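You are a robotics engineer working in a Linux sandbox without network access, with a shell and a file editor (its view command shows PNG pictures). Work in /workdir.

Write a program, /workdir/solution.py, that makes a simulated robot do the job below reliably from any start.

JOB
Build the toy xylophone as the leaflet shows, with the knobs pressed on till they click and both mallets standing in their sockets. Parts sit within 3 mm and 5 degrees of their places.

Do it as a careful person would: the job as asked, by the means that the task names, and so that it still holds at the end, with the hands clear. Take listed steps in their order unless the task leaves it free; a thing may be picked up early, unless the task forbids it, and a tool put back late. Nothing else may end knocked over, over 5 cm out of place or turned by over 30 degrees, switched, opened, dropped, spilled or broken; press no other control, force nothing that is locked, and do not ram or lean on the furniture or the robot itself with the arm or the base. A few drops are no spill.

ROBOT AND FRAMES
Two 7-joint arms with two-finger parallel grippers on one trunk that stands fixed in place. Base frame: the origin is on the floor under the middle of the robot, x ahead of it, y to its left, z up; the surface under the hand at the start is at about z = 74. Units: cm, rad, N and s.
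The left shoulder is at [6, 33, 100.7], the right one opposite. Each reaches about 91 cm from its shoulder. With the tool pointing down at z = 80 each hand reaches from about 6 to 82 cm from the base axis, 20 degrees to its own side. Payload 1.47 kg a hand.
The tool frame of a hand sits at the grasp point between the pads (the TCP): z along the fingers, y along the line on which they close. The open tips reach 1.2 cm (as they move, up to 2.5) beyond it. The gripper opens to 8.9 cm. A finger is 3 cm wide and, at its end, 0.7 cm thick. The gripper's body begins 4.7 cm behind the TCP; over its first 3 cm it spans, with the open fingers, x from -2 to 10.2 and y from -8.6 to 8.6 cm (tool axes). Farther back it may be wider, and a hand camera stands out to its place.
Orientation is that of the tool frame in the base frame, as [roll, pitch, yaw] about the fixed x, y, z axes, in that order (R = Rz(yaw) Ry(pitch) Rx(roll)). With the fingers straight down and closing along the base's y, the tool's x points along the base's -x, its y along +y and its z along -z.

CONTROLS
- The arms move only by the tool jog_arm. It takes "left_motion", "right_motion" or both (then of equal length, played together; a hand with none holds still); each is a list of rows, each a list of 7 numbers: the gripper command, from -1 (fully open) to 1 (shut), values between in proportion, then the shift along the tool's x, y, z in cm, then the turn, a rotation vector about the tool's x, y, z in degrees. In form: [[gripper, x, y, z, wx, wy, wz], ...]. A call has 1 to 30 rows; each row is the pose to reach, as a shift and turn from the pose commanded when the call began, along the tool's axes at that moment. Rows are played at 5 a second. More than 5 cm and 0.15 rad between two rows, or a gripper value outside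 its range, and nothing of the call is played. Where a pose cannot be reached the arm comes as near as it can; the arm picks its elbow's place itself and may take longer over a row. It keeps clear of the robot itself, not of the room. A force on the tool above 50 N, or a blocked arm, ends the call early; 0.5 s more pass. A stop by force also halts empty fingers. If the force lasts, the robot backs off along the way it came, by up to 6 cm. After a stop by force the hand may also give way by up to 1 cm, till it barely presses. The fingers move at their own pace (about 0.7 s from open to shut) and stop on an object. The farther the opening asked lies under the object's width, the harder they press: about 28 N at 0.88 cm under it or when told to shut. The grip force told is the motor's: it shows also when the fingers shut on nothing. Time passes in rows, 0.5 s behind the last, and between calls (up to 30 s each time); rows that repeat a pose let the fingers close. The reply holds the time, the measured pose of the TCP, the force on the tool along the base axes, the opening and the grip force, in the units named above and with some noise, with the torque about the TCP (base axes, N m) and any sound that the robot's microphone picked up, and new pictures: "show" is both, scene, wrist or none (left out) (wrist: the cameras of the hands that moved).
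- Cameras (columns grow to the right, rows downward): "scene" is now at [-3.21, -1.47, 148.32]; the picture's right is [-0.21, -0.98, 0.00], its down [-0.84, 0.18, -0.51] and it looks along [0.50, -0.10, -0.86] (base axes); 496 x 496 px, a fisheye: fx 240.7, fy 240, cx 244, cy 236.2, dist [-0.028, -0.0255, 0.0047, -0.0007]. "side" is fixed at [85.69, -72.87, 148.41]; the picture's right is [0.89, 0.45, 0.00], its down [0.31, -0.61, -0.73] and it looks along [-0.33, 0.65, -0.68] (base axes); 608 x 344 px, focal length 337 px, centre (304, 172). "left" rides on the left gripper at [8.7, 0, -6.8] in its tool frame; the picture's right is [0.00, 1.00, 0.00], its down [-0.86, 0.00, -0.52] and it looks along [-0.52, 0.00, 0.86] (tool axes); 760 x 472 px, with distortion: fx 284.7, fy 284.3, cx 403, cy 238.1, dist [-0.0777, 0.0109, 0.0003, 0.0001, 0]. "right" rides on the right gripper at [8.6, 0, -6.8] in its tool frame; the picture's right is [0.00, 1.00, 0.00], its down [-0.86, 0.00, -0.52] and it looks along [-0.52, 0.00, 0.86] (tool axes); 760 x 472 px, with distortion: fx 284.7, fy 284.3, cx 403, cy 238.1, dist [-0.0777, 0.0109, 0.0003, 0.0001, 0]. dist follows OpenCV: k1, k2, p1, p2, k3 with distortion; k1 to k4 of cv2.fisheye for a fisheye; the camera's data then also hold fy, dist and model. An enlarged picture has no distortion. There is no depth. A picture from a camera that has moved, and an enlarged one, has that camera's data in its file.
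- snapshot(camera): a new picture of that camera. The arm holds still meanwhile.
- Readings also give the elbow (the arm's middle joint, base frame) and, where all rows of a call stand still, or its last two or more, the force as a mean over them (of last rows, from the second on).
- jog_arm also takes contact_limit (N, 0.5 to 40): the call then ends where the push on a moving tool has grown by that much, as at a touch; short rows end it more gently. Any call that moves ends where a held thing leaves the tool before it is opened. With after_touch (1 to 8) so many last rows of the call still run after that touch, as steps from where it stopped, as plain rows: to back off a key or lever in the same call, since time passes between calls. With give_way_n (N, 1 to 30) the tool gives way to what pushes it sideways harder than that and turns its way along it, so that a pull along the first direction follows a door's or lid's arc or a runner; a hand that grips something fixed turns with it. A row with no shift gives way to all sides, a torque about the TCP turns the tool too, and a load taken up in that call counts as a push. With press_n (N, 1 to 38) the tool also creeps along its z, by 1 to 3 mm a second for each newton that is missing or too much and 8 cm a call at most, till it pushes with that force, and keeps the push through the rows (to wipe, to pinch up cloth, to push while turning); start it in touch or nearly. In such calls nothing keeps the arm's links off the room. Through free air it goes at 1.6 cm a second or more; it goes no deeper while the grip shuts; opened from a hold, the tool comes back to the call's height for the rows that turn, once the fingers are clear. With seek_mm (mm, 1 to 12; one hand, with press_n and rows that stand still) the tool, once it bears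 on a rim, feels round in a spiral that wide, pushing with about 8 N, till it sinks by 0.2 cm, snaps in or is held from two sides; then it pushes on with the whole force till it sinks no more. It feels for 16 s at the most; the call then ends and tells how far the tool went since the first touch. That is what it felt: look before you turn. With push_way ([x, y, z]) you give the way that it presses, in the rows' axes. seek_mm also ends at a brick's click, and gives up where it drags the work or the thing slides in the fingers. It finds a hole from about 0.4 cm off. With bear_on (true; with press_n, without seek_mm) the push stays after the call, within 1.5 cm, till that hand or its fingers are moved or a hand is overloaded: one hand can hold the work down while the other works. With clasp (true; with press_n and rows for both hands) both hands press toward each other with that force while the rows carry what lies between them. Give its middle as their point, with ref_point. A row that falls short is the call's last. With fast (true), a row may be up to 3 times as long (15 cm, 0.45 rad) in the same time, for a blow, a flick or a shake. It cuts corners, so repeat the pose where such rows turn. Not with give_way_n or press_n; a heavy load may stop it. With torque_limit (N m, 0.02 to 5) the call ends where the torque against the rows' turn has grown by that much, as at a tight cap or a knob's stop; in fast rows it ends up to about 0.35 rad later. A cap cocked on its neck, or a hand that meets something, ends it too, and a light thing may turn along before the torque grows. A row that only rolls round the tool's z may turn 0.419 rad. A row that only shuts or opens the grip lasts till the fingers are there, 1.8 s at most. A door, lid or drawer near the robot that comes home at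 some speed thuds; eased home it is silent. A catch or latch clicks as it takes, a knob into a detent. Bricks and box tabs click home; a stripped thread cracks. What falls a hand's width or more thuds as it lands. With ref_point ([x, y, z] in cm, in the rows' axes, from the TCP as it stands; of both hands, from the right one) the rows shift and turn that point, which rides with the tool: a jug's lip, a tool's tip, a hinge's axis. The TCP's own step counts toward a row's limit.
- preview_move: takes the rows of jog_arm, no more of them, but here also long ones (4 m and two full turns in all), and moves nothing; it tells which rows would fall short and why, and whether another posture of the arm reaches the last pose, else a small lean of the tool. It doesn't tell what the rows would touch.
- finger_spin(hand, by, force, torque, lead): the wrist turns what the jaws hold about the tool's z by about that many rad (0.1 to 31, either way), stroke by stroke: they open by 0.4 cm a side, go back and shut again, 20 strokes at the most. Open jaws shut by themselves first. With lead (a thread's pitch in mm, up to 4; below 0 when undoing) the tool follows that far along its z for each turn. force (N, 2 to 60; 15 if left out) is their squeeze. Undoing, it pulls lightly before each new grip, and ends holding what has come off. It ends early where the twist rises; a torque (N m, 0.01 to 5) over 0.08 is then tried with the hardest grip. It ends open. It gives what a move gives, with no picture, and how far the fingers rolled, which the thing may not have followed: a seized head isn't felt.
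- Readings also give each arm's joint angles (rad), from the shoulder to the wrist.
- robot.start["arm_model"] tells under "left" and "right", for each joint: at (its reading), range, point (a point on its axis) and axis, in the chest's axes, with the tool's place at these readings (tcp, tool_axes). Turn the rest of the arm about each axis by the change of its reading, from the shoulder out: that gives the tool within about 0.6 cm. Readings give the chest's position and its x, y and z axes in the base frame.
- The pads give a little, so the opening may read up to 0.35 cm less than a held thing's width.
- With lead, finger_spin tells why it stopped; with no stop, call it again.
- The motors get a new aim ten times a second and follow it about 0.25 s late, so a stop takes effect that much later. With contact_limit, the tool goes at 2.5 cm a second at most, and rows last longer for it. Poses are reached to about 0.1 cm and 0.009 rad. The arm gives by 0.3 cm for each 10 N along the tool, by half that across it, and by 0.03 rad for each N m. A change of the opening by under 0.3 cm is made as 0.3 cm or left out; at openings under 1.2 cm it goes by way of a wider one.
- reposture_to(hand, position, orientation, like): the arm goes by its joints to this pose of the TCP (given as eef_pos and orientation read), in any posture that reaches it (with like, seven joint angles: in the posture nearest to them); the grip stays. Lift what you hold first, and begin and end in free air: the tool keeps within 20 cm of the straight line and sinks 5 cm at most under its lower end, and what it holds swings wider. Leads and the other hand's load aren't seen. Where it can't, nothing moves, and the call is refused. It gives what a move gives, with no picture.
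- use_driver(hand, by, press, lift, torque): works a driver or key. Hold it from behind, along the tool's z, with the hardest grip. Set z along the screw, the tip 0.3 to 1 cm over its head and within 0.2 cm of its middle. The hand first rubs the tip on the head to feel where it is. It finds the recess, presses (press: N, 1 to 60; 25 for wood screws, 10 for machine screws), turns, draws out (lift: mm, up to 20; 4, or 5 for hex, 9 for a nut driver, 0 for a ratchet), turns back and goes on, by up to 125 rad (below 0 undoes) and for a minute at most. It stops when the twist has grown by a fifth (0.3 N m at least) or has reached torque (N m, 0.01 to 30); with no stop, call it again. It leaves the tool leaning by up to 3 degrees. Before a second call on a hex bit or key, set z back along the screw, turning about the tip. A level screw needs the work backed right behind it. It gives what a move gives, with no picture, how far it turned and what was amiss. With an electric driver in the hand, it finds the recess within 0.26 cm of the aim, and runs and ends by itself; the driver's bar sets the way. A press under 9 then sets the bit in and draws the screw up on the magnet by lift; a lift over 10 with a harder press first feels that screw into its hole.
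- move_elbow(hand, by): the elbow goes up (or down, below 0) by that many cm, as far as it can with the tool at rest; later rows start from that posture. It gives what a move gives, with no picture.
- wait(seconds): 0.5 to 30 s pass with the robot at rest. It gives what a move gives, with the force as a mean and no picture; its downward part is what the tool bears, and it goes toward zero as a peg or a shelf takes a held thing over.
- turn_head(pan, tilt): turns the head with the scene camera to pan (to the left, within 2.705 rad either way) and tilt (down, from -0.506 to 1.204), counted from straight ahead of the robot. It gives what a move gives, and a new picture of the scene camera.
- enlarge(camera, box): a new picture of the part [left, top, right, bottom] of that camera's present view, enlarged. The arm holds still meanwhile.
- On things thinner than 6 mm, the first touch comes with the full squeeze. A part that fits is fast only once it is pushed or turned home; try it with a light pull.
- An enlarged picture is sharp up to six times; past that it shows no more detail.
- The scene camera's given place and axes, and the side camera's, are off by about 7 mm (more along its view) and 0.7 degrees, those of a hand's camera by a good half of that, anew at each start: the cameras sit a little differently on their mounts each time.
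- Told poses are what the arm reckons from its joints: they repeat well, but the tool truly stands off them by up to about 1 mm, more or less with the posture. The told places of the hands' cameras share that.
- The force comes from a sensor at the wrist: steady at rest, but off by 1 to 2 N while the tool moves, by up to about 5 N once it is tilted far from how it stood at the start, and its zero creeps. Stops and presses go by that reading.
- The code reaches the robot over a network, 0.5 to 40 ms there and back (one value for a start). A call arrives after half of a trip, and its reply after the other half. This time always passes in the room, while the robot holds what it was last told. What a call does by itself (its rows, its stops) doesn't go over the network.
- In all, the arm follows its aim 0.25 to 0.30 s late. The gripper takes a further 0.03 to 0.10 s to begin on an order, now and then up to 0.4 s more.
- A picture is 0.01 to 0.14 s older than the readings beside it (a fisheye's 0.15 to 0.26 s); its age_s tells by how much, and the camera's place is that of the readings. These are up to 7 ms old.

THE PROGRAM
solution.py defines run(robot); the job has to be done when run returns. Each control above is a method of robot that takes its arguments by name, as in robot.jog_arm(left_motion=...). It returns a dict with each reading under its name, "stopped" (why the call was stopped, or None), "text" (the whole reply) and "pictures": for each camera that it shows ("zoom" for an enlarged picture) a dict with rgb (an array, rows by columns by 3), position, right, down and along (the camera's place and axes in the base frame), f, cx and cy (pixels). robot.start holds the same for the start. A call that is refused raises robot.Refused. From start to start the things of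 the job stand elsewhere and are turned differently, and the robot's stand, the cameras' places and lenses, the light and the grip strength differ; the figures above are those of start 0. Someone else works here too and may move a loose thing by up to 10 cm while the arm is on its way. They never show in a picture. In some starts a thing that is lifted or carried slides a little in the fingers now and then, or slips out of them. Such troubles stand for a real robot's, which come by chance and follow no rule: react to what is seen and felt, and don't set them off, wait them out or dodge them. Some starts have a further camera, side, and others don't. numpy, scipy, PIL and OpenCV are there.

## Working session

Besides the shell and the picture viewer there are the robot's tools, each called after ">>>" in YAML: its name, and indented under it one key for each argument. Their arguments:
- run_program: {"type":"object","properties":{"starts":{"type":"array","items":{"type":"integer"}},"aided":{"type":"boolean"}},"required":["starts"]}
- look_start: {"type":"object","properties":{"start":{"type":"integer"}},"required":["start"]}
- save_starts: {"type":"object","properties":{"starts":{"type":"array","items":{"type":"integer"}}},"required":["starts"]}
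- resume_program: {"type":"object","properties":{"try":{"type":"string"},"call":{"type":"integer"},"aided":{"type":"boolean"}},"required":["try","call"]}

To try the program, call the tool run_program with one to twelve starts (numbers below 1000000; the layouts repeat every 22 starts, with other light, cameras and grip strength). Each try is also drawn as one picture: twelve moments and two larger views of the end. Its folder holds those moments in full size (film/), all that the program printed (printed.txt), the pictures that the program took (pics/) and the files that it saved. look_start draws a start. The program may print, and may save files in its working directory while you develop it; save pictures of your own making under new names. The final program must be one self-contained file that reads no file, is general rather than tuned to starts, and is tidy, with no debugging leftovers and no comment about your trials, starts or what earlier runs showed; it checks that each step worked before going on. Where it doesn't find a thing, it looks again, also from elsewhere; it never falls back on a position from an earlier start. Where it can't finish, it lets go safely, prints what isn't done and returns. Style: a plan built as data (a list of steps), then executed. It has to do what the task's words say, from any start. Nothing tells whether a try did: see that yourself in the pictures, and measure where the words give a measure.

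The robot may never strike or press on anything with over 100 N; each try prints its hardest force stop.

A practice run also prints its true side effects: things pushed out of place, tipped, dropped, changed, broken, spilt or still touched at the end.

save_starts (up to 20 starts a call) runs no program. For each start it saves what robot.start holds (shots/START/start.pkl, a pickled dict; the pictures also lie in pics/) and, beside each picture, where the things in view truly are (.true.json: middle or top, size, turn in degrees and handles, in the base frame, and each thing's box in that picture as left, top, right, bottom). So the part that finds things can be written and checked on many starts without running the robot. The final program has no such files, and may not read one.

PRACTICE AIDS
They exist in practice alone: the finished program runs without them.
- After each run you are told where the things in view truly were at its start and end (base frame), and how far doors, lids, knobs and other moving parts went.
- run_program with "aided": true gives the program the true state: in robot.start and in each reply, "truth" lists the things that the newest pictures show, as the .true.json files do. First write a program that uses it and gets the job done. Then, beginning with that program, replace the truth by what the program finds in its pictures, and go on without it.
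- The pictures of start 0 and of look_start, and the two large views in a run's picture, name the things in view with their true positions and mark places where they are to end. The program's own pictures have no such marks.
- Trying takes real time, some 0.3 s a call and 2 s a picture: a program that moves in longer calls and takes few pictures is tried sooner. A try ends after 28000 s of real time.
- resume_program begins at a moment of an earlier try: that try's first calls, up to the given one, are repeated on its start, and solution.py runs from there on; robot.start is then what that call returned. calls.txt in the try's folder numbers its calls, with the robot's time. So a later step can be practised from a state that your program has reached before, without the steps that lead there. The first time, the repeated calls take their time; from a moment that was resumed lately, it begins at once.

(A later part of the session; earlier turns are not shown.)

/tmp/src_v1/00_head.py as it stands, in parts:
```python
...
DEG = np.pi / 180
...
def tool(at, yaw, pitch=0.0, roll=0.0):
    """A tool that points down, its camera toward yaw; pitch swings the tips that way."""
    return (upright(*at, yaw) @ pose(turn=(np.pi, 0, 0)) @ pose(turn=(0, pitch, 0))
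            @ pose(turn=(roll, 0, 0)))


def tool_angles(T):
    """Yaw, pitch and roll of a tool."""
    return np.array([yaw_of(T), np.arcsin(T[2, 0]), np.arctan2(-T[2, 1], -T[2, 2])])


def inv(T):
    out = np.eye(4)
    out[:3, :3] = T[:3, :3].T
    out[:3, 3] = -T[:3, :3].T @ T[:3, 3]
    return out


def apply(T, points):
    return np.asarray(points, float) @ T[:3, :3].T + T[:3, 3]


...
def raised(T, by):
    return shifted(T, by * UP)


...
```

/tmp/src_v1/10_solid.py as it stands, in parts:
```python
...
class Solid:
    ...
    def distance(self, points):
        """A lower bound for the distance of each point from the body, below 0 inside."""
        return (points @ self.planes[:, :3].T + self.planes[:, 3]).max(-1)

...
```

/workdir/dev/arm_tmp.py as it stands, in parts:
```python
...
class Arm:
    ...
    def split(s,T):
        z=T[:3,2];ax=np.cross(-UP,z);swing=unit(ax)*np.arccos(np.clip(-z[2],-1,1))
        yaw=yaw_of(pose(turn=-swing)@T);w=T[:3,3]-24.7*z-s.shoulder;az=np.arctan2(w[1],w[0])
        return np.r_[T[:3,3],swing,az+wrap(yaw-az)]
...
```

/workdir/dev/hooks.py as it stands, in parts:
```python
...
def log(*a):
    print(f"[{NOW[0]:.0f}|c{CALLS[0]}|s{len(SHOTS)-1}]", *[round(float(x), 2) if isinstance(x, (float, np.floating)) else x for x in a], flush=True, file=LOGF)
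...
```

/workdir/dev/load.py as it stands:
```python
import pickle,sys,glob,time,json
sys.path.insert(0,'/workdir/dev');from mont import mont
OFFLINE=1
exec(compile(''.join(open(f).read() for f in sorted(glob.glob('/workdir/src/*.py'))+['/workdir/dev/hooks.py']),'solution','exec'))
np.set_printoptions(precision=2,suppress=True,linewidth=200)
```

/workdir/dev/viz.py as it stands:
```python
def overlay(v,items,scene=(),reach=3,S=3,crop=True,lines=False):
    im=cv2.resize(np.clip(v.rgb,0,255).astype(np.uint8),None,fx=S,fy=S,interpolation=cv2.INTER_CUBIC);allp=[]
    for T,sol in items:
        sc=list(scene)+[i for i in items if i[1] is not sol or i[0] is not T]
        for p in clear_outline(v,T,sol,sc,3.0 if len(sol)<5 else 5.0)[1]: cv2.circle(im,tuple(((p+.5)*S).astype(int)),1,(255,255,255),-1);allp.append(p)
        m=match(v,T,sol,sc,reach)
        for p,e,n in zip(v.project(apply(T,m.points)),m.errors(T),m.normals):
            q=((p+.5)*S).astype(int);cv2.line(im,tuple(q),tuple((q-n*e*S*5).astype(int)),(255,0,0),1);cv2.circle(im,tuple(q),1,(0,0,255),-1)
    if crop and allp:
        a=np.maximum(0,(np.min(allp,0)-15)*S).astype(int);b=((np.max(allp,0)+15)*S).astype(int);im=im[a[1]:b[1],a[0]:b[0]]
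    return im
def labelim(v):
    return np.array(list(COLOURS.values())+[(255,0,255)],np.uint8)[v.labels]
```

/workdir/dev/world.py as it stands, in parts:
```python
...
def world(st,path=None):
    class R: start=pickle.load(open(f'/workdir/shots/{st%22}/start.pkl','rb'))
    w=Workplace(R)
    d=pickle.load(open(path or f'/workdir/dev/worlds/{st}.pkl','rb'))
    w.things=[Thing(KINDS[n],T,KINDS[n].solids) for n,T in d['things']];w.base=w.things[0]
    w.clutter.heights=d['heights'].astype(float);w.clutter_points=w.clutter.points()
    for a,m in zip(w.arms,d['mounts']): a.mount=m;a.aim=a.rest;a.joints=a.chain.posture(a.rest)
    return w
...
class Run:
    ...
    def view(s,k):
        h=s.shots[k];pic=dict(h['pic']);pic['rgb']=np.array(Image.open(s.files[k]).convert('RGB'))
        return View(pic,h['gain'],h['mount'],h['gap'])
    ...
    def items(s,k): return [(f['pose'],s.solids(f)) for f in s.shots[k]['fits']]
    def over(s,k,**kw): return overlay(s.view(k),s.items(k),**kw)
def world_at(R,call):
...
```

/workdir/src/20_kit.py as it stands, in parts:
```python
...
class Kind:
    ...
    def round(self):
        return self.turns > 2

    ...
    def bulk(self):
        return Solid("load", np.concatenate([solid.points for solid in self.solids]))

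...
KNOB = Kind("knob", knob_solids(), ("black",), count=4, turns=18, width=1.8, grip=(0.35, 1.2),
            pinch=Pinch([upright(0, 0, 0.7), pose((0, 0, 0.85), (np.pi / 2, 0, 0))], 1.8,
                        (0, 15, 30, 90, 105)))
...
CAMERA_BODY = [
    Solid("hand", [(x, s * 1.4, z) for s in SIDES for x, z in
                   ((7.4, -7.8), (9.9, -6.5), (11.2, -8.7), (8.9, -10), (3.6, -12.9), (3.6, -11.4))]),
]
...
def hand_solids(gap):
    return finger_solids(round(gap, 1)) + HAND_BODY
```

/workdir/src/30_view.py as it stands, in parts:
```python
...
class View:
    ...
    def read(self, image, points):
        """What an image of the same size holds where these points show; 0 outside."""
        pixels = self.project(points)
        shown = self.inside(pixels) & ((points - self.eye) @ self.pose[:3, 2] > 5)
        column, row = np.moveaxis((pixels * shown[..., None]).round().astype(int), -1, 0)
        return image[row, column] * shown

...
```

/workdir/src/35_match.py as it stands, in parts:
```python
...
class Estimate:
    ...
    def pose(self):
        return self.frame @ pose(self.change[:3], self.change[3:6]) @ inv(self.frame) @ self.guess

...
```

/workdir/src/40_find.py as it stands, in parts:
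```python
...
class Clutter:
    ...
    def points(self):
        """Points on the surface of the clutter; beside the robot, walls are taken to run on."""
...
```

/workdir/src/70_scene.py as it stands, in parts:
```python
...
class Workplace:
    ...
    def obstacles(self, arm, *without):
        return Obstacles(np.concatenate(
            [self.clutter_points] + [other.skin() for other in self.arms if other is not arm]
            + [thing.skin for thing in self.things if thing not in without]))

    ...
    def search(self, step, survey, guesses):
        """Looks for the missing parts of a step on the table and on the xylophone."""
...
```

View /workdir/dev/a.png

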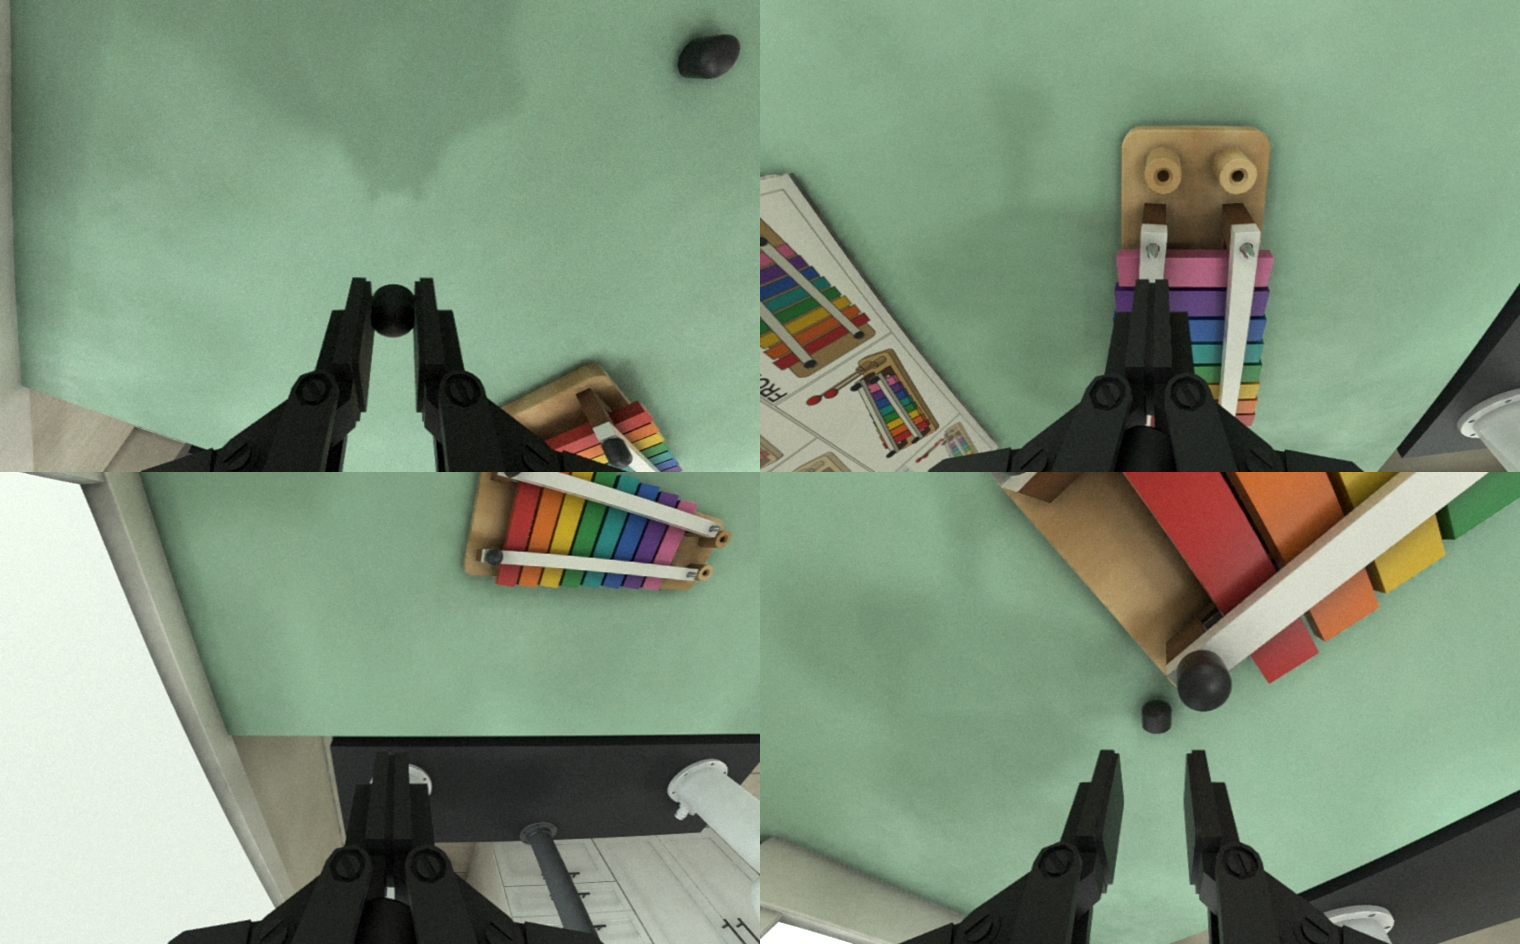

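```bash
cd /workdir && sed -n 537,544p runs/016_start33/calls.txt; cat > /tmp/s.py <<'EOF'
exec(open('/workdir/dev/world.py').read())
R=Run('016_start33');w=world_at(R,537);arm=w.arms[0]
T=raised(R.shots[166]['aim'],-6);print(T[:3,3])
o=w.obstacles(arm)
for s in hand_solids(2.6)+CAMERA_BODY:
    d=s.distance(apply(inv(T),o.points));k=d.argmin();print(s.material,s.centre,round(d[k],2),o.points[k],'lowest',apply(T,s.points)[:,2].min().round(2))
print(w.base.pose[:3,3],[ (t.kind.name,t.place) for t in w.things])
f=R.shots[166]['fits'][-1];print(apply(f['pose'],KNOB.bulk.centre),apply(f['guess'],KNOB.bulk.centre))
EOF
python3 /tmp/s.py
```

```text
537 1107.2 s jog_arm
538 1110.3 s jog_arm
539 1111.2 s jog_arm
540 1112.3 s jog_arm
541 1114.9 s jog_arm
542 1115.8 s jog_arm
543 1117.3 s jog_arm
544 1120.4 s jog_arm
[46.43 26.45 76.89]
finger [0.   1.64 0.37] 0.24 [46.87 24.54 74.3 ] lowest 74.42
finger [ 0.    2.28 -0.43] 0.28 [45.96 23.79 75.6 ] lowest 75.52
hand [ 0.    3.92 -3.9 ] 1.52 [47.64 23.3  77.26] lowest 78.52
finger [ 0.   -1.64  0.37] 0.42 [46.11 27.99 75.08] lowest 74.42
finger [ 0.   -2.28 -0.43] 1.02 [46.11 27.99 75.08] lowest 75.52
hand [ 0.   -3.92 -3.9 ] 2.08 [48.4  23.28 76.84] lowest 78.52
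hand [  0.    0.  -10.1] 0.91 [47.61 22.81 80.74] lowest 81.59
hand [ -4.35   0.   -10.1 ] 6.07 [47.64 23.3  79.  ] lowest 84.99
hand [  0.    0.  -17.5] 10.72 [48.1  22.11 81.17] lowest 91.89
hand [ 7.4  0.  -9.7] 1.93 [56.45 21.27 81.09] lowest 83.39
[51.16  7.41 74.  ] [('base', array([51.16,  7.41, 77.4 ])), ('leaflet', array([89.7 , 10.97, 88.5 ])), ('mallet holder', array([ 76.85, -30.32,  76.  ])), ('mallet', array([ 79.72, -30.35,  82.  ])), ('mallet', array([ 74.13, -30.23,  82.  ])), ('knob', array([46.11, 26.77, 74.91]))]
[46.19 26.66 74.9 ] [46.11 26.77 74.91]
```

```bash
cd /workdir && awk '/MOVE knob/{f=1} f' runs/016_start30/log.txt | grep -vE " press |misfit|  base " | cut -c1-190 | head -80
```

```text
[607|c308|s91] MOVE knob l c2 p0 o0 68,8 >56,3
[614|c311|s92]  at pick 0.9 [-0.04 -0.02 -0.    0.   -0.   -0.46] [0.02 0.04] wide 0.9
[619|c314|s92]  gap 1.8 [-0.9 -0.2  0.1]
[622|c316|s93]  held 0.87 [-0.06  0.01 -0.14 -0.   -0.   -0.01] true 
[627|c318|s94]  held 0.78 [-0.05  0.02 -0.13  0.    0.02  0.02] true 
[629|c320|s95]  held 0.85 [-0.05  0.02 -0.13  0.    0.09 -0.01] true 
[632|c322|s95]  lower 0.25 [-1.8  0.4  0.5]
[643|c329|s96]  tap left 0.17
[646|c332|s96]   ! left  ['heard: snap'] [-0.6 -0.5 14.8]
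[653|c336|s96] MOVE knob l c2 p0 o0 63,14 >57,-2
[660|c339|s97]  at pick 0.9 [ 0.05 -0.04 -0.01  0.   -0.   -0.44] [0.02 0.04] wide 0.9
[665|c342|s97]  gap 1.8 [-0.8 -0.7 -0.1]
[668|c344|s98]  held 0.88 [-0.04  0.01 -0.12 -0.    0.01 -0.01] true 
[673|c346|s99]  held 0.83 [-0.02  0.02 -0.11  0.   -0.01  0.02] true 
[675|c348|s100]  held 0.83 [-0.02  0.01 -0.11  0.    0.06 -0.02] true 
[679|c350|s100]  lower 0.47 [-0.3  0.   0.2]
[689|c357|s101]  tap left 0.18
[692|c360|s101]   ! left  ['heard: snap'] [ 0.3 -0.8 14. ]
[699|c364|s101] MOVE knob l c3 p0 o0 50,37 >31,4
[705|c367|s102]  at pick 0.9 [ 0.08 -0.08 -0.   -0.    0.   -0.54] [0.03 0.03] wide 0.9
[710|c370|s102]  gap 1.8 [-0.9 -0.3  0.1]
[712|c372|s103]  held 0.86 [-0.15  0.02 -0.12 -0.    0.03 -0.02] true 
[717|c374|s104]  held 0.45 [-0.08  0.02  0.01  0.    0.05 -0.01] true 
[717|c374|s104] TROUBLE the knob is not in the fingers as it should be
[771|c401|s114] stock [] base 0.91 []
[771|c401|s114]  leads 0.90@[50. 37. 75.] 0.90@[50. 37. 75.] 0.44@[ 63. -58.  77.] 0.25@[23. -0. 81.] 0.16@[ 53. -58.  77.] 0.00@[31.  4. 80.] 0.00@[31. -4. 80.]
[771|c401|s114]   care 0.2
[800|c411|s118]  study [50.21 36.64 74.85] merit 0.93 [50.31 36.64 74.85] tilt 0.0 yaw -126.92 tidy True 
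[800|c411|s118] MOVE knob l c3 p0 o0 50,37 >31,4
[808|c414|s119]  at pick 0.9 [ 0.01 -0.01 -0.   -0.    0.   -0.58] [0.03 0.03] wide 0.9
[813|c417|s119]  gap 1.76 [-0.6 -0.6  1.6]
[816|c419|s120]  held 0.87 [-0.1   0.02 -0.16 -0.    0.05 -0.01] true 
[820|c421|s121]  held 0.45 [-0.01  0.01 -0.01  0.    0.04 -0.01] true 
[820|c421|s121] TROUBLE the knob is not in the fingers as it should be
[873|c448|s131] stock [] base 0.91 []
[873|c448|s131]  leads 0.91@[50. 37. 75.] 0.91@[50. 37. 75.] 0.17@[23.  1. 82.] 0.16@[ 53. -57.  80.] 0.00@[31.  4. 80.] 0.00@[31. -4. 80.]
[873|c448|s131]   care 0.2
[886|c450|s132]   care 0.6
[899|c457|s135]  study [50.29 36.67 74.85] merit 0.92 [50.38 36.65 74.85] tilt 0.0 yaw 78.71 tidy True 
[899|c457|s135] MOVE knob l c3 p10 o-0 50,37 >31,4
[908|c460|s136]  at pick 0.89 [ 0.02  0.   -0.   -0.    0.    0.26] [0.03 0.02] wide 0.89
[913|c463|s136]  gap 1.73 [-1.  -0.3 -0.1]
[915|c465|s137]  held 0.87 [-0.07  0.01 -0.11 -0.    0.09 -0.  ] true 
[920|c467|s138]  held 0.87 [-0.06  0.02 -0.1   0.    0.11  0.01] true 
[922|c469|s139]  held 0.85 [-0.04  0.02 -0.08  0.    0.1   0.01] true 
[926|c471|s139]  lower 0.62 [-0.5  0.5 -0.1]
[928|c473|s140]  held 0.85 [-0.06  0.01 -0.08  0.    0.11 -0.01] true 
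[930|c475|s141]  held 0.83 [-0.06  0.02 -0.09  0.    0.11 -0.  ] true 
[933|c477|s141]  lower 0.66 [-0.1  0.   0. ]
[935|c479|s142]  held 0.85 [-0.07  0.01 -0.08  0.    0.11  0.01] true 
[937|c481|s143]  held 0.85 [-0.06  0.01 -0.08  0.    0.1  -0.01] true 
[941|c484|s143]  lower 0.67 [0.1 0.  0.4]
[943|c486|s144]  held 0.85 [-0.09  0.01 -0.09  0.    0.12  0.  ] true 
[945|c488|s145]  held 0.83 [-0.08  0.02 -0.09  0.    0.11 -0.01] true 
[949|c491|s145]  lower 0.47 [ 2.7 -0.2 -1.1]
[960|c498|s146]  tap left 0.22
[964|c502|s146]   ! left  ['heard: snap'] [-1.1 -0.4 27.2]
[970|c506|s146] MOVE knob l c5 p50 o-1 91,33 LAY >50,12
[980|c509|s147]  at pick 0.88 [ 0.08 -0.04 -0.    0.    0.    0.19] [0.02 0.02] wide 0.88
[985|c512|s147]  gap 1.76 [-0.9  0.1 -0.4]
[1004|c519|s147] MOVE knob l c2 p0 o0 50,12 >31,-5
[1010|c522|s148]  at pick 0.9 [ 0.06  0.06 -0.    0.   -0.    0.06] [0.02 0.03] wide 0.9
[1015|c525|s148]  gap 1.76 [-1.4 -0.4 -0.4]
[1017|c527|s149]  held 0.87 [-0.09  0.01 -0.14  0.    0.03 -0.01] true 
[1022|c529|s150]  held 0.46 [-0.    0.02 -0.01  0.    0.04 -0.02] true 
[1022|c529|s150] TROUBLE the knob is not in the fingers as it should be
[1076|c556|s160] stock [] base 0.89 []
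[1076|c556|s160]  leads 0.88@[50. 12. 75.] 0.87@[50. 12. 75.] 0.45@[ 64. -58.  78.] 0.39@[21. 38. 79.] 0.36@[ 64. -58.  77.] 0.19@[23. -2. 82.] 0.16@[ 53. -58.  77.] 0.00@[31. -4. 80.]
[1094|c560|s162]   care 0.6
[1098|c562|s163]   care 0.2
[1101|c563|s163]   joints off [-0.81 -0.22  1.6   2.43 -0.49  0.36  1.26] [-0.8  -0.27  1.58  2.44 -0.37  0.34  1.17]
[1102|c564|s164]   care 0.6
[1108|c566|s164]  study [50.15 11.95 74.85] merit 0.94 [50.16 12.   74.85] tilt 0.0 yaw 7.08 tidy True 
[1108|c566|s164] MOVE knob l c2 p0 o0 50,12 >31,-5
[1119|c569|s165]  at pick 0.9 [ 0.03 -0.02 -0.   -0.    0.   -0.34] [0.04 0.02] wide 0.9
[1124|c572|s165]  gap 1.8 [-1.7 -0.6  0. ]
[1126|c574|s166]  held 0.86 [-0.12  0.01 -0.13  0.    0.03 -0.01] true 
[1130|c576|s167]  held 0.46 [-0.04  0.02 -0.    0.    0.05 -0.01] true 
[1130|c576|s167] TROUBLE the knob is not in the fingers as it should be
[1182|c603|s177] stock [] base 0.91 []
```

```bash
cd /workdir && for s in 26 28 30 31 32 33 34 37 40 42; do echo "== $s"; grep -B4 -A5 TROUBLE runs/016_start$s/log.txt | grep -vE " press |  base |care|misfit" | awk -v s=$s '{ if (s==33 && $0 ~ /knob/) exit; if (s==30 && $0 ~ /knob/) exit; print }' | sed -E 's/\|c[0-9]+//; s/ +/ /g; s/the commanded pose is now the measured one//' | cut -c1-150 | grep -E "TROUBLE|gap|stock|study|thud|held 0.[0-5]|lower|leads" | sed -E 's/(leads( [^ ]+@\[[^]]*\]){2}).*/\1/'; done
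```

```text
== 26
[363|s57] gap 2.39 [-0.1 0.1 -0.6]
[365|s57] TROUBLE the fingers did not get hold of the purple bar
[410|s67] stock [] base 0.94 []
[410|s67] leads 0.85@[83. 46. 75.] 0.84@[83. 46. 75.]
[440|s70] study [83.39 45.99 74.5 ] merit 0.87 [83.39 45.98 74.5 ] tilt 0.0 yaw -20.39 tidy True 
== 28
[766|s99] lower 0.53 [-0.3 0.3 0.3]
[768|s99] TROUBLE no hand gets over the knob
[815|s109] stock ['knob'] base 0.91 []
[815|s109] leads 0.80@[ 57. -19. 81.] 0.77@[ 57. -19. 81.]
== 30
[182|s26] gap 2.45 [-0.1 -0.6 0. ]
[185|s27] held 0.34 [ 0.19 0.01 -0.06 -0. 0.16 1.03] true 
[185|s27] TROUBLE the red bar is not in the fingers as it should be
[236|s37] stock [] base 0.95 [('red bar', array([62. , 22.8]))]
[236|s37] leads 0.89@[62. 23. 75.] 0.88@[62. 23. 75.]
[272|s41] study [61.91 22.75 74.65] merit 0.88 [62. 22.82 74.51] tilt 0.01 yaw 175.58 tidy True 
[710|s102] gap 1.8 [-0.9 -0.3 0.1]
[717|s104] held 0.45 [-0.08 0.02 0.01 0. 0.05 -0.01] true 
== 31
[209|s31] gap 3.81 [-0.1 -0.2 0.4]
[212|s31] TROUBLE the fingers did not get hold of the orange bar
[258|s41] stock [] base 0.96 [('orange bar', array([ 46.7, -33.6]))]
[258|s41] leads 0.72@[ 47. -33. 75.] 0.71@[ 47. -33. 75.]
[286|s44] study [ 46.56 -33.37 75.03] merit 0.83 [ 46.57 -33.51 74.51] tilt 0.0 yaw -142.16 tidy True 
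[638|s87] gap 0.99 [ 0.2 -0.3 0.1]
[641|s88] held 0.49 [-0.03 0.15 -0.01 -0. -0.03 -0.07] true 
[641|s88] TROUBLE the keeper strip is not in the fingers as it should be
[693|s98] stock [] base 0.88 []
[693|s98] leads 0.91@[70. 12. 75.] 0.82@[70. 12. 75.]
[733|s102] study [69.99 12.03 75.18] merit 0.98 [70.02 11.99 74.71] tilt 89.99 yaw -119.64 tidy False 
[1082|s149] lower 0.6 [ 0.6 -0.9 -0.1]
[1083|s149] TROUBLE the knob does not go into its seat
[1139|s159] stock [] base 0.89 []
[1139|s159] leads 0.81@[82. 29. 75.] 0.81@[82. 29. 75.]
[1170|s163] study [81.88 29.15 74.85] merit 0.93 [81.9 29.16 74.85] tilt 0.0 yaw 7.95 tidy True 
== 32
[211|s31] gap 2.39 [-0.8 -0.5 0.7]
[212|s31] TROUBLE the fingers did not get hold of the orange bar
[258|s41] stock [] base 0.93 []
[258|s41] leads 0.88@[ 42. -26. 75.] 0.88@[ 42. -26. 75.]
[288|s44] study [ 42.04 -25.52 74.5 ] merit 0.88 [ 42.02 -25.58 74.51] tilt 0.0 yaw 0.4 tidy True 
[466|s66] gap 0.0 [-0.9 0. 4.3]
[469|s66] TROUBLE the fingers did not get hold of the blue bar
[516|s76] stock [] base 0.94 [('blue bar', array([ 87.3, -28.9]))]
[516|s76] leads 0.79@[ 87. -29. 74.] 0.79@[ 87. -29. 74.]
[550|s80] study [ 87.25 -28.87 74.5 ] merit 0.87 [ 87.3 -28.94 74.51] tilt 0.0 yaw 50.81 tidy True 
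[771|s109] gap 1.77 [-0.4 0.1 0.5]
[776|s110] ! left stopped in row 13 (left hand): the held thing left the tool;  ['heard: thud'] [-0.6 0.1 0.4]
[776|s110] TROUBLE the left arm was stopped: stopped in row 13 (left hand): the held thing left the tool; 
[823|s120] stock [] base 0.91 [('knob', array([64.4, 31.6]))]
[823|s120] leads 0.87@[64. 32. 75.] 0.81@[64. 32. 75.]
[853|s124] study [64.28 31.59 74.85] merit 0.95 [64.27 31.56 74.85] tilt 180.0 yaw 33.27 tidy False 
== 33
[208|s31] gap 3.81 [-0.1 -0.4 1.5]
[210|s31] TROUBLE the fingers did not get hold of the orange bar
[256|s41] stock [] base 0.92 [('orange bar', array([ 55.5, -23.1]))]
[256|s41] leads 0.84@[ 55. -23. 75.] 0.84@[ 55. -23. 75.]
[290|s45] study [ 55.37 -23.29 74.51] merit 0.88 [ 55.43 -23.22 74.51] tilt 0.01 yaw -6.56 tidy True 
[708|s104] gap 1.77 [ 0.1 -0.1 0. ]
[716|s106] held 0.0 [0. 0. 0. 0. 0. 0.] true 
== 34
[286|s37] gap 2.4 [-0.5 0. 0.2]
[290|s38] ! left stopped in row 5 (left hand): the held thing left the tool;  ['heard: thud'] [-0.5 0. -0.2]
[290|s38] TROUBLE the left arm was stopped: stopped in row 5 (left hand): the held thing left the tool; 
[335|s48] stock [] base 0.93 [('yellow bar', array([62.1, 41.5]))]
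[335|s48] leads 0.88@[62. 41. 74.] 0.88@[62. 41. 74.]
[364|s51] study [62.09 41.43 74.5 ] merit 0.88 [62.17 41.47 74.5 ] tilt 0.0 yaw 13.73 tidy True 
== 37
[744|s99] gap 1.76 [-0.4 -0.8 -0.1]
[745|s99] TROUBLE the fingers did not get hold of the knob
[793|s109] stock [] base 0.89 [('knob', array([79.1, 43.3]))]
[793|s109] leads 0.91@[79. 43. 75.] 0.85@[79. 43. 75.]
[823|s112] study [79.06 43.06 74.85] merit 0.93 [79.01 43.05 74.85] tilt 180.0 yaw -75.03 tidy False 
== 40
[750|s106] lower 0.25 [-0.1 -0.2 0.2]
[752|s106] TROUBLE no hand gets over the knob
[801|s116] stock ['knob'] base 0.85 []
[801|s116] leads 0.84@[ 64. -15. 81.] 0.84@[ 64. -15. 81.]
[833|s120] study [ 63.96 -14.96 80.61] merit 0.87 [ 63.86 -15.05 80.64] tilt 0.0 yaw -70.69 tidy False 
== 42
[110|s16] gap 1.39 [ 0. 0.2 -0.1]
[114|s17] TROUBLE the right arm was stopped: stopped in row 7 (right hand): the held thing left the tool; 
[161|s27] stock [] base 0.96 [('rail', array([ 57.2, -10.1]))]
[161|s27] leads 0.84@[ 57. -10. 75.] 0.83@[ 57. -10. 75.]
[332|s47] gap 3.8 [0.4 0.1 0.4]
[335|s47] TROUBLE the fingers did not get hold of the orange bar
[379|s57] stock [] base 0.94 [('orange bar', array([ 47. , -43.1]))]
[379|s57] leads 0.88@[ 47. -43. 75.] 0.82@[ 47. -43. 75.]
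[604|s87] gap 2.41 [-0.1 0. 0.4]
[606|s87] TROUBLE the left arm finds no clear way
[661|s97] stock [] base 0.91 []
[661|s97] leads 0.81@[91. 20. 74.] 0.81@[91. 20. 74.]
[693|s101] study [91.36 19.97 74.5 ] merit 0.85 [91.43 19.97 74.5 ] tilt 0.0 yaw 129.69 tidy True 
[813|s113] gap 1.39 [ 0.6 -0.1 -0.7]
[814|s113] TROUBLE the fingers did not get hold of the keeper strip
[861|s123] stock [] base 0.9 []
[861|s123] leads 0.98@[ 74. -27. 75.] 0.97@[ 74. -27. 75.]
[904|s127] study [ 73.59 -27.33 74.5 ] merit 1.0 [ 73.62 -27.31 74.5 ] tilt 0.01 yaw -94.29 tidy True 
```

```bash
cd /workdir && python3 - <<'EOF'
import glob,re,collections
st=collections.defaultdict(list)
for f in sorted(glob.glob('runs/016*/log.txt')):
    cur=None
    for l in open(f):
        m=re.search(r'MOVE (\w+( bar)?)',l)
        if m: cur=[];st[m.group(1).split()[-1]].append((f[14:16],cur,re.search(r' p(-?\d+)',l).group(1)))
        m=re.search(r'  lower (-?[\d.]+)',l)
        if m: cur.append(float(m.group(1)))
for k,v in st.items():
    v=[x for x in v if x[1]]
    print(k,len(v),[x for x in v if len(x[1])>1]); print('   single',sorted(x[1][0] for x in v if len(x[1])==1)[::max(1,len(v)//20)])
EOF
```

```text
rail 24 [('35', [4.8, 0.2], '0'), ('35', [4.88, 4.6, 4.86, 3.94, 0.2], '10')]
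   single [0.2, 0.2, 0.2, 0.2, 0.2, 0.2, 0.2, 0.2, 0.2, 0.2, 0.2, 0.2, 0.2, 0.2, 0.2, 0.2, 0.2, 0.2, 0.2, 0.2, 0.2, 0.2]
bar 96 []
   single [0.95, 0.95, 0.95, 0.95, 0.95, 0.95, 0.95, 0.95, 0.95, 0.95, 0.95, 0.95, 0.95, 0.95, 0.95, 0.95, 0.95, 0.95, 0.95, 0.95, 0.95, 0.95, 0.95, 0.95]
keeper 24 [('26', [1.62, 1.51, 0.2], '0'), ('27', [1.54, 0.2], '0'), ('34', [1.74, 0.2], '10'), ('35', [0.79, 0.2], '0'), ('42', [1.48, 0.2], '0')]
   single [0.2, 0.2, 0.2, 0.2, 0.2, 0.2, 0.2, 0.2, 0.2, 0.2, 0.2, 0.2, 0.2, 0.2, 0.2, 0.2, 0.2, 0.2, 0.2]
knob 48 [('27', [0.68, 0.25], '20'), ('28', [0.6, 0.53], '10'), ('30', [0.62, 0.66, 0.67, 0.47], '10'), ('30', [0.6, 0.25], '10'), ('31', [0.65, 0.25], '10'), ('31', [0.6, 0.63, 0.7, 0.6], '20'), ('32', [0.61, 0.54], '0'), ('32', [0.74, 0.25], '10'), ('33', [0.55, 0.25], '0'), ('33', [0.63, 0.25], '10'), ('34', [0.62, 0.55], '10'), ('34', [0.63, 0.25], '10'), ('35', [1.7, 1.7, 1.7, 0.25], '0'), ('35', [0.6, 0.54], '0'), ('37', [0.59, 0.56, 0.97, 0.25], '0'), ('37', [0.57, 0.56, 0.62, 0.25], '0'), ('40', [0.68, 0.81, 0.98, 0.25], '10'), ('40', [0.59, 0.54], '10'), ('40', [0.7, 0.25], '40'), ('42', [0.6, 0.54], '0')]
   single [0.25, 0.25, 0.25, 0.25, 0.25, 0.25, 0.25, 0.25, 0.31, 0.45, 0.48, 0.5, 0.51, 0.54]
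mallet 22 [('35', [2.2, 2.48, 2.25, -0.3], '20'), ('35', [2.28, -0.3], '30')]
   single [-0.3, -0.3, -0.3, -0.3, -0.3, -0.3, -0.3, -0.3, -0.3, -0.3, -0.16, -0.11, -0.11, -0.1, -0.09, -0.09, -0.06, -0.06, -0.03, 0.01]
```

```bash
cd /workdir && head -4 runs/016_start35/log.txt | cut -c1-200; sed -n 5,50p runs/016_start35/log.txt | cut -c1-150;  grep -B3 -A1 "lower 1.7" runs/016_start35/log.txt | cut -c1-150 | head -20
```

```text
[41|c17|s7] mount left [-0.08 -0.1  -0.7  -0.17  0.19  0.12] [57.14  8.12 74.  ] -90.99 0.97
[84|c34|s15] mount right [ 0.12  0.44 -0.8  -0.35 -0.6  -0.38] [57.15  8.24 74.  ] -91.41 0.98
[90|c36|s15] stock [] base 0.96 []
[90|c36|s15] MOVE rail l c4 p0 o4 68,25 >61,10
[103|c39|s16]  at pick 0.94 [-0.08 -0.15  0.01 -0.01  0.    0.51] [0.01 0.02] wide 0.94
[109|c42|s16]  gap 1.4 [-0.7  0.4  0.4]
[111|c44|s17]  held 0.84 [ 0.1   0.02  0.05 -0.03  0.24  0.52] true 
[118|c46|s18]   base 0.96 [ 0.02  0.01 -0.05]
[118|c46|s18]  held 0.85 [ 0.11  0.02  0.05 -0.05  0.18  0.53] true 
[118|c46|s18]    misfit 0.2 height 7.98
[121|c48|s19]   base 0.96 [-0.    0.01 -0.07]
[121|c48|s19]  held 0.86 [ 0.11  0.02  0.04 -0.06  0.15  0.52] true 
[121|c48|s19]    misfit 0.07 height 5.65
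[123|c50|s19]  lower 4.8 [-0.6 -0.3 -0.2]
[125|c52|s20]   base 0.96 [ 0.01  0.05 -0.07]
[125|c52|s20]  held 0.83 [ 0.11  0.02  0.05 -0.05  0.18  0.59] true 
[125|c52|s20]    misfit 0.07 height 5.56
[127|c54|s21]   base 0.95 [ 0.01  0.35 -0.01]
[127|c54|s21]  held 0.85 [ 0.11  0.02  0.04 -0.04  0.22  0.57] true 
[127|c54|s21]    misfit 0.37 height 5.6
[129|c56|s22]   base 0.96 [-0.01 -0.35 -0.07]
[129|c56|s22]  held 0.82 [ 0.11  0.02  0.06 -0.05  0.22  0.56] true 
[129|c56|s22]    misfit 0.32 height 5.64
[131|c58|s23]   base 0.96 [ 0.01  0.03 -0.07]
[131|c58|s23]  held 0.85 [ 0.11  0.02  0.03 -0.02  0.29  0.56] true 
[131|c58|s23]    misfit 0.08 height 5.61
[138|c60|s23]  lower 0.2 [-0.9  0.   1.3]
[142|c63|s24]   base 0.96 [ 0.02 -0.05 -0.05]
[142|c63|s24]  seated 0.92 0.07 0.16 tilt 0.2 
[147|c65|s24] MOVE rail r c4 p10 o4 69,-8 >54,10
[155|c68|s25]  at pick 0.96 [-0.19  0.06  0.   -0.   -0.01 -0.44] [0.01 0.02] wide 0.96
[160|c71|s25]  gap 1.4 [ 0.   0.1 -0.3]
[164|c73|s26]  held 0.89 [-0.13 -0.01 -0.01  0.06  0.1   0.  ] true 
[168|c75|s27]   base 0.92 [-0.07  0.22  0.06]
[168|c75|s27]  held 0.81 [-0.13 -0.01 -0.01  0.07  0.02 -0.06] true 
[168|c75|s27]    misfit 0.33 height 8.01
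[170|c77|s28]   base 0.9 [-0.03 -0.02  0.06]
[170|c77|s28]  held 0.84 [-0.13 -0.01  0.    0.08  0.17 -0.06] true 
[170|c77|s28]    misfit 0.04 height 5.59
[173|c79|s28]  lower 4.88 [-0.4 -0.8  0.5]
[175|c81|s29]   base 0.91 [0.01 0.   0.08]
[175|c81|s29]  held 0.84 [-0.13 -0.01 -0.    0.07  0.15 -0.09] true 
[175|c81|s29]    misfit 0.02 height 5.4
[177|c83|s30]   base 0.91 [0.02 0.02 0.07]
[177|c83|s30]  held 0.84 [-0.13 -0.01 -0.01  0.07  0.07 -0.09] true 
[177|c83|s30]    misfit 0.03 height 5.59
[180|c85|s30]  lower 4.6 [ 0.2 -0.3  0.4]
[182|c87|s31]   base 0.9 [-0.01 -0.02  0.08]
[182|c87|s31]  held 0.85 [-0.13 -0.01 -0.    0.08  0.1  -0.09] true 
[182|c87|s31]    misfit 0.04 height 5.63
[562|c306|s89]   base 0.55 [ 0.   -0.05  0.06]
[562|c306|s89]  held 0.77 [ 0.07  0.02 -0.07 -0.    0.03 -0.01] true 
[562|c306|s89]    misfit 0.06 height 1.93
[564|c308|s89]  lower 1.7 [ 1.8 -0.9 -6.9]
[566|c310|s90]   base 0.58 [-0.    0.02  0.07]
--
[568|c312|s91]   base 0.58 [0.   0.   0.07]
[568|c312|s91]  held 0.79 [ 0.07  0.01 -0.06 -0.    0.04 -0.01] true 
[568|c312|s91]    misfit 0.09 height 1.98
[570|c314|s91]  lower 1.7 [-0.2  1.  -7.4]
[573|c316|s92]   base 0.71 [ 0.01 -0.    0.07]
--
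[576|c318|s93]   base 0.7 [-0.02  0.    0.05]
[576|c318|s93]  held 0.83 [ 0.02  0.02 -0.07 -0.    0.05 -0.01] true 
[576|c318|s93]    misfit 0.02 height 1.65
[580|c321|s93]  lower 1.7 [-0.5  0.6  0. ]
[581|c323|s94]   base 0.73 [-0.02 -0.05  0.07]
```

```bash
cd /workdir && awk -F'[][|]' '$2+0>=535 && $2+0<=610' runs/016_start35/log.txt | grep -v " press" | cut -c1-130; cat > /tmp/s.py <<'EOF'
exec(open('/workdir/dev/world.py').read())
R=Run('016_start35')
for k in (87,88,89,91,92,93): print(k,R.shots[k]['q'],R.shots[k]['aim'][:3,3],R.view(k).tool[:3,3],tool_angles(R.shots[k]['aim'])/DEG)
ims=[R.over(k,S=1,crop=False) for k in (89,93,20,21)]
Image.fromarray(np.vstack([np.hstack(ims[:2]),np.hstack(ims[2:])])).save('dev/a.png')
EOF
python3 /tmp/s.py
```

```text
[540|c294|s85] MOVE knob l c2 p0 o0 69,42 >62,23
[547|c297|s86]  at pick 0.89 [ 0.03 -0.03 -0.   -0.   -0.   -0.34] [0.03 0.03] wide 0.89
[552|c300|s86]  gap 1.76 [-0.5 -0.6  0.4]
[554|c302|s87]  held 0.84 [ 0.05  0.02 -0.08 -0.    0.04 -0.  ] true 
[560|c304|s88]   base 0.6 [ 0.19 -0.15  0.07]
[560|c304|s88]  held 0.84 [ 0.05  0.02 -0.09 -0.    0.03 -0.01] true 
[560|c304|s88]    misfit 0.09 height 4.03
[562|c306|s89]   base 0.55 [ 0.   -0.05  0.06]
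[562|c306|s89]  held 0.77 [ 0.07  0.02 -0.07 -0.    0.03 -0.01] true 
[562|c306|s89]    misfit 0.06 height 1.93
[564|c308|s89]  lower 1.7 [ 1.8 -0.9 -6.9]
[566|c310|s90]   base 0.58 [-0.    0.02  0.07]
[566|c310|s90]  held 0.79 [ 0.07  0.02 -0.06 -0.    0.02 -0.01] true 
[566|c310|s90]    misfit 0.05 height 2.0
[568|c312|s91]   base 0.58 [0.   0.   0.07]
[568|c312|s91]  held 0.79 [ 0.07  0.01 -0.06 -0.    0.04 -0.01] true 
[568|c312|s91]    misfit 0.09 height 1.98
[570|c314|s91]  lower 1.7 [-0.2  1.  -7.4]
[573|c316|s92]   base 0.71 [ 0.01 -0.    0.07]
[573|c316|s92]  held 0.84 [ 0.02  0.02 -0.08 -0.    0.06 -0.01] true 
[573|c316|s92]    misfit 0.15 height 1.92
[576|c318|s93]   base 0.7 [-0.02  0.    0.05]
[576|c318|s93]  held 0.83 [ 0.02  0.02 -0.07 -0.    0.05 -0.01] true 
[576|c318|s93]    misfit 0.02 height 1.65
[580|c321|s93]  lower 1.7 [-0.5  0.6  0. ]
[581|c323|s94]   base 0.73 [-0.02 -0.05  0.07]
[581|c323|s94]  held 0.85 [ 0.05  0.02 -0.06  0.    0.03 -0.02] true 
[581|c323|s94]    misfit 0.15 height 0.78
[583|c325|s95]   base 0.7 [0.02 0.07 0.06]
[583|c325|s95]  held 0.83 [ 0.03  0.01 -0.07 -0.    0.05 -0.01] true 
[583|c325|s95]    misfit 0.05 height 1.74
[587|c328|s95]  lower 0.25 [ 0.1 -1.7  1. ]
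[593|c333|s96]   base 0.69 [ 0.01 -0.    0.05]
[598|c335|s96]  tap left 0.29
[601|c338|s96]   ! left  ['heard: snap'] [ 1.3 -0.2 14.9]
[607|c342|s96] MOVE knob l c2 p0 o0 41,45 >53,23
87 [-0.09  0.72 -0.08  1.42  0.06  1.01  0.6 ] [69.23 42.09 82.83] [69.13 42.05 82.93] [44.6  0.  -0. ]
88 [-0.1   0.45  0.32  1.78 -0.17  0.94 -0.95] [61.79 22.78 86.41] [61.75 22.74 86.5 ] [-71.39   0.04   0.  ]
89 [-0.09  0.48  0.31  1.79 -0.18  0.9  -0.94] [61.85 22.72 84.08] [61.8  22.61 84.38] [-71.39   0.15   0.15]
91 [-0.09  0.48  0.31  1.79 -0.18  0.89 -0.95] [61.86 22.78 83.55] [61.9  22.65 84.44] [-71.39   0.24  -0.01]
92 [-0.09  0.48  0.31  1.79 -0.18  0.9  -0.95] [61.78 22.8  83.27] [61.81 22.76 84.41] [-71.39   0.27  -0.02]
93 [-0.09  0.48  0.31  1.79 -0.18  0.89 -0.95] [61.83 22.66 83.05] [61.82 22.62 84.11] [-71.39   0.3    0.27]
```

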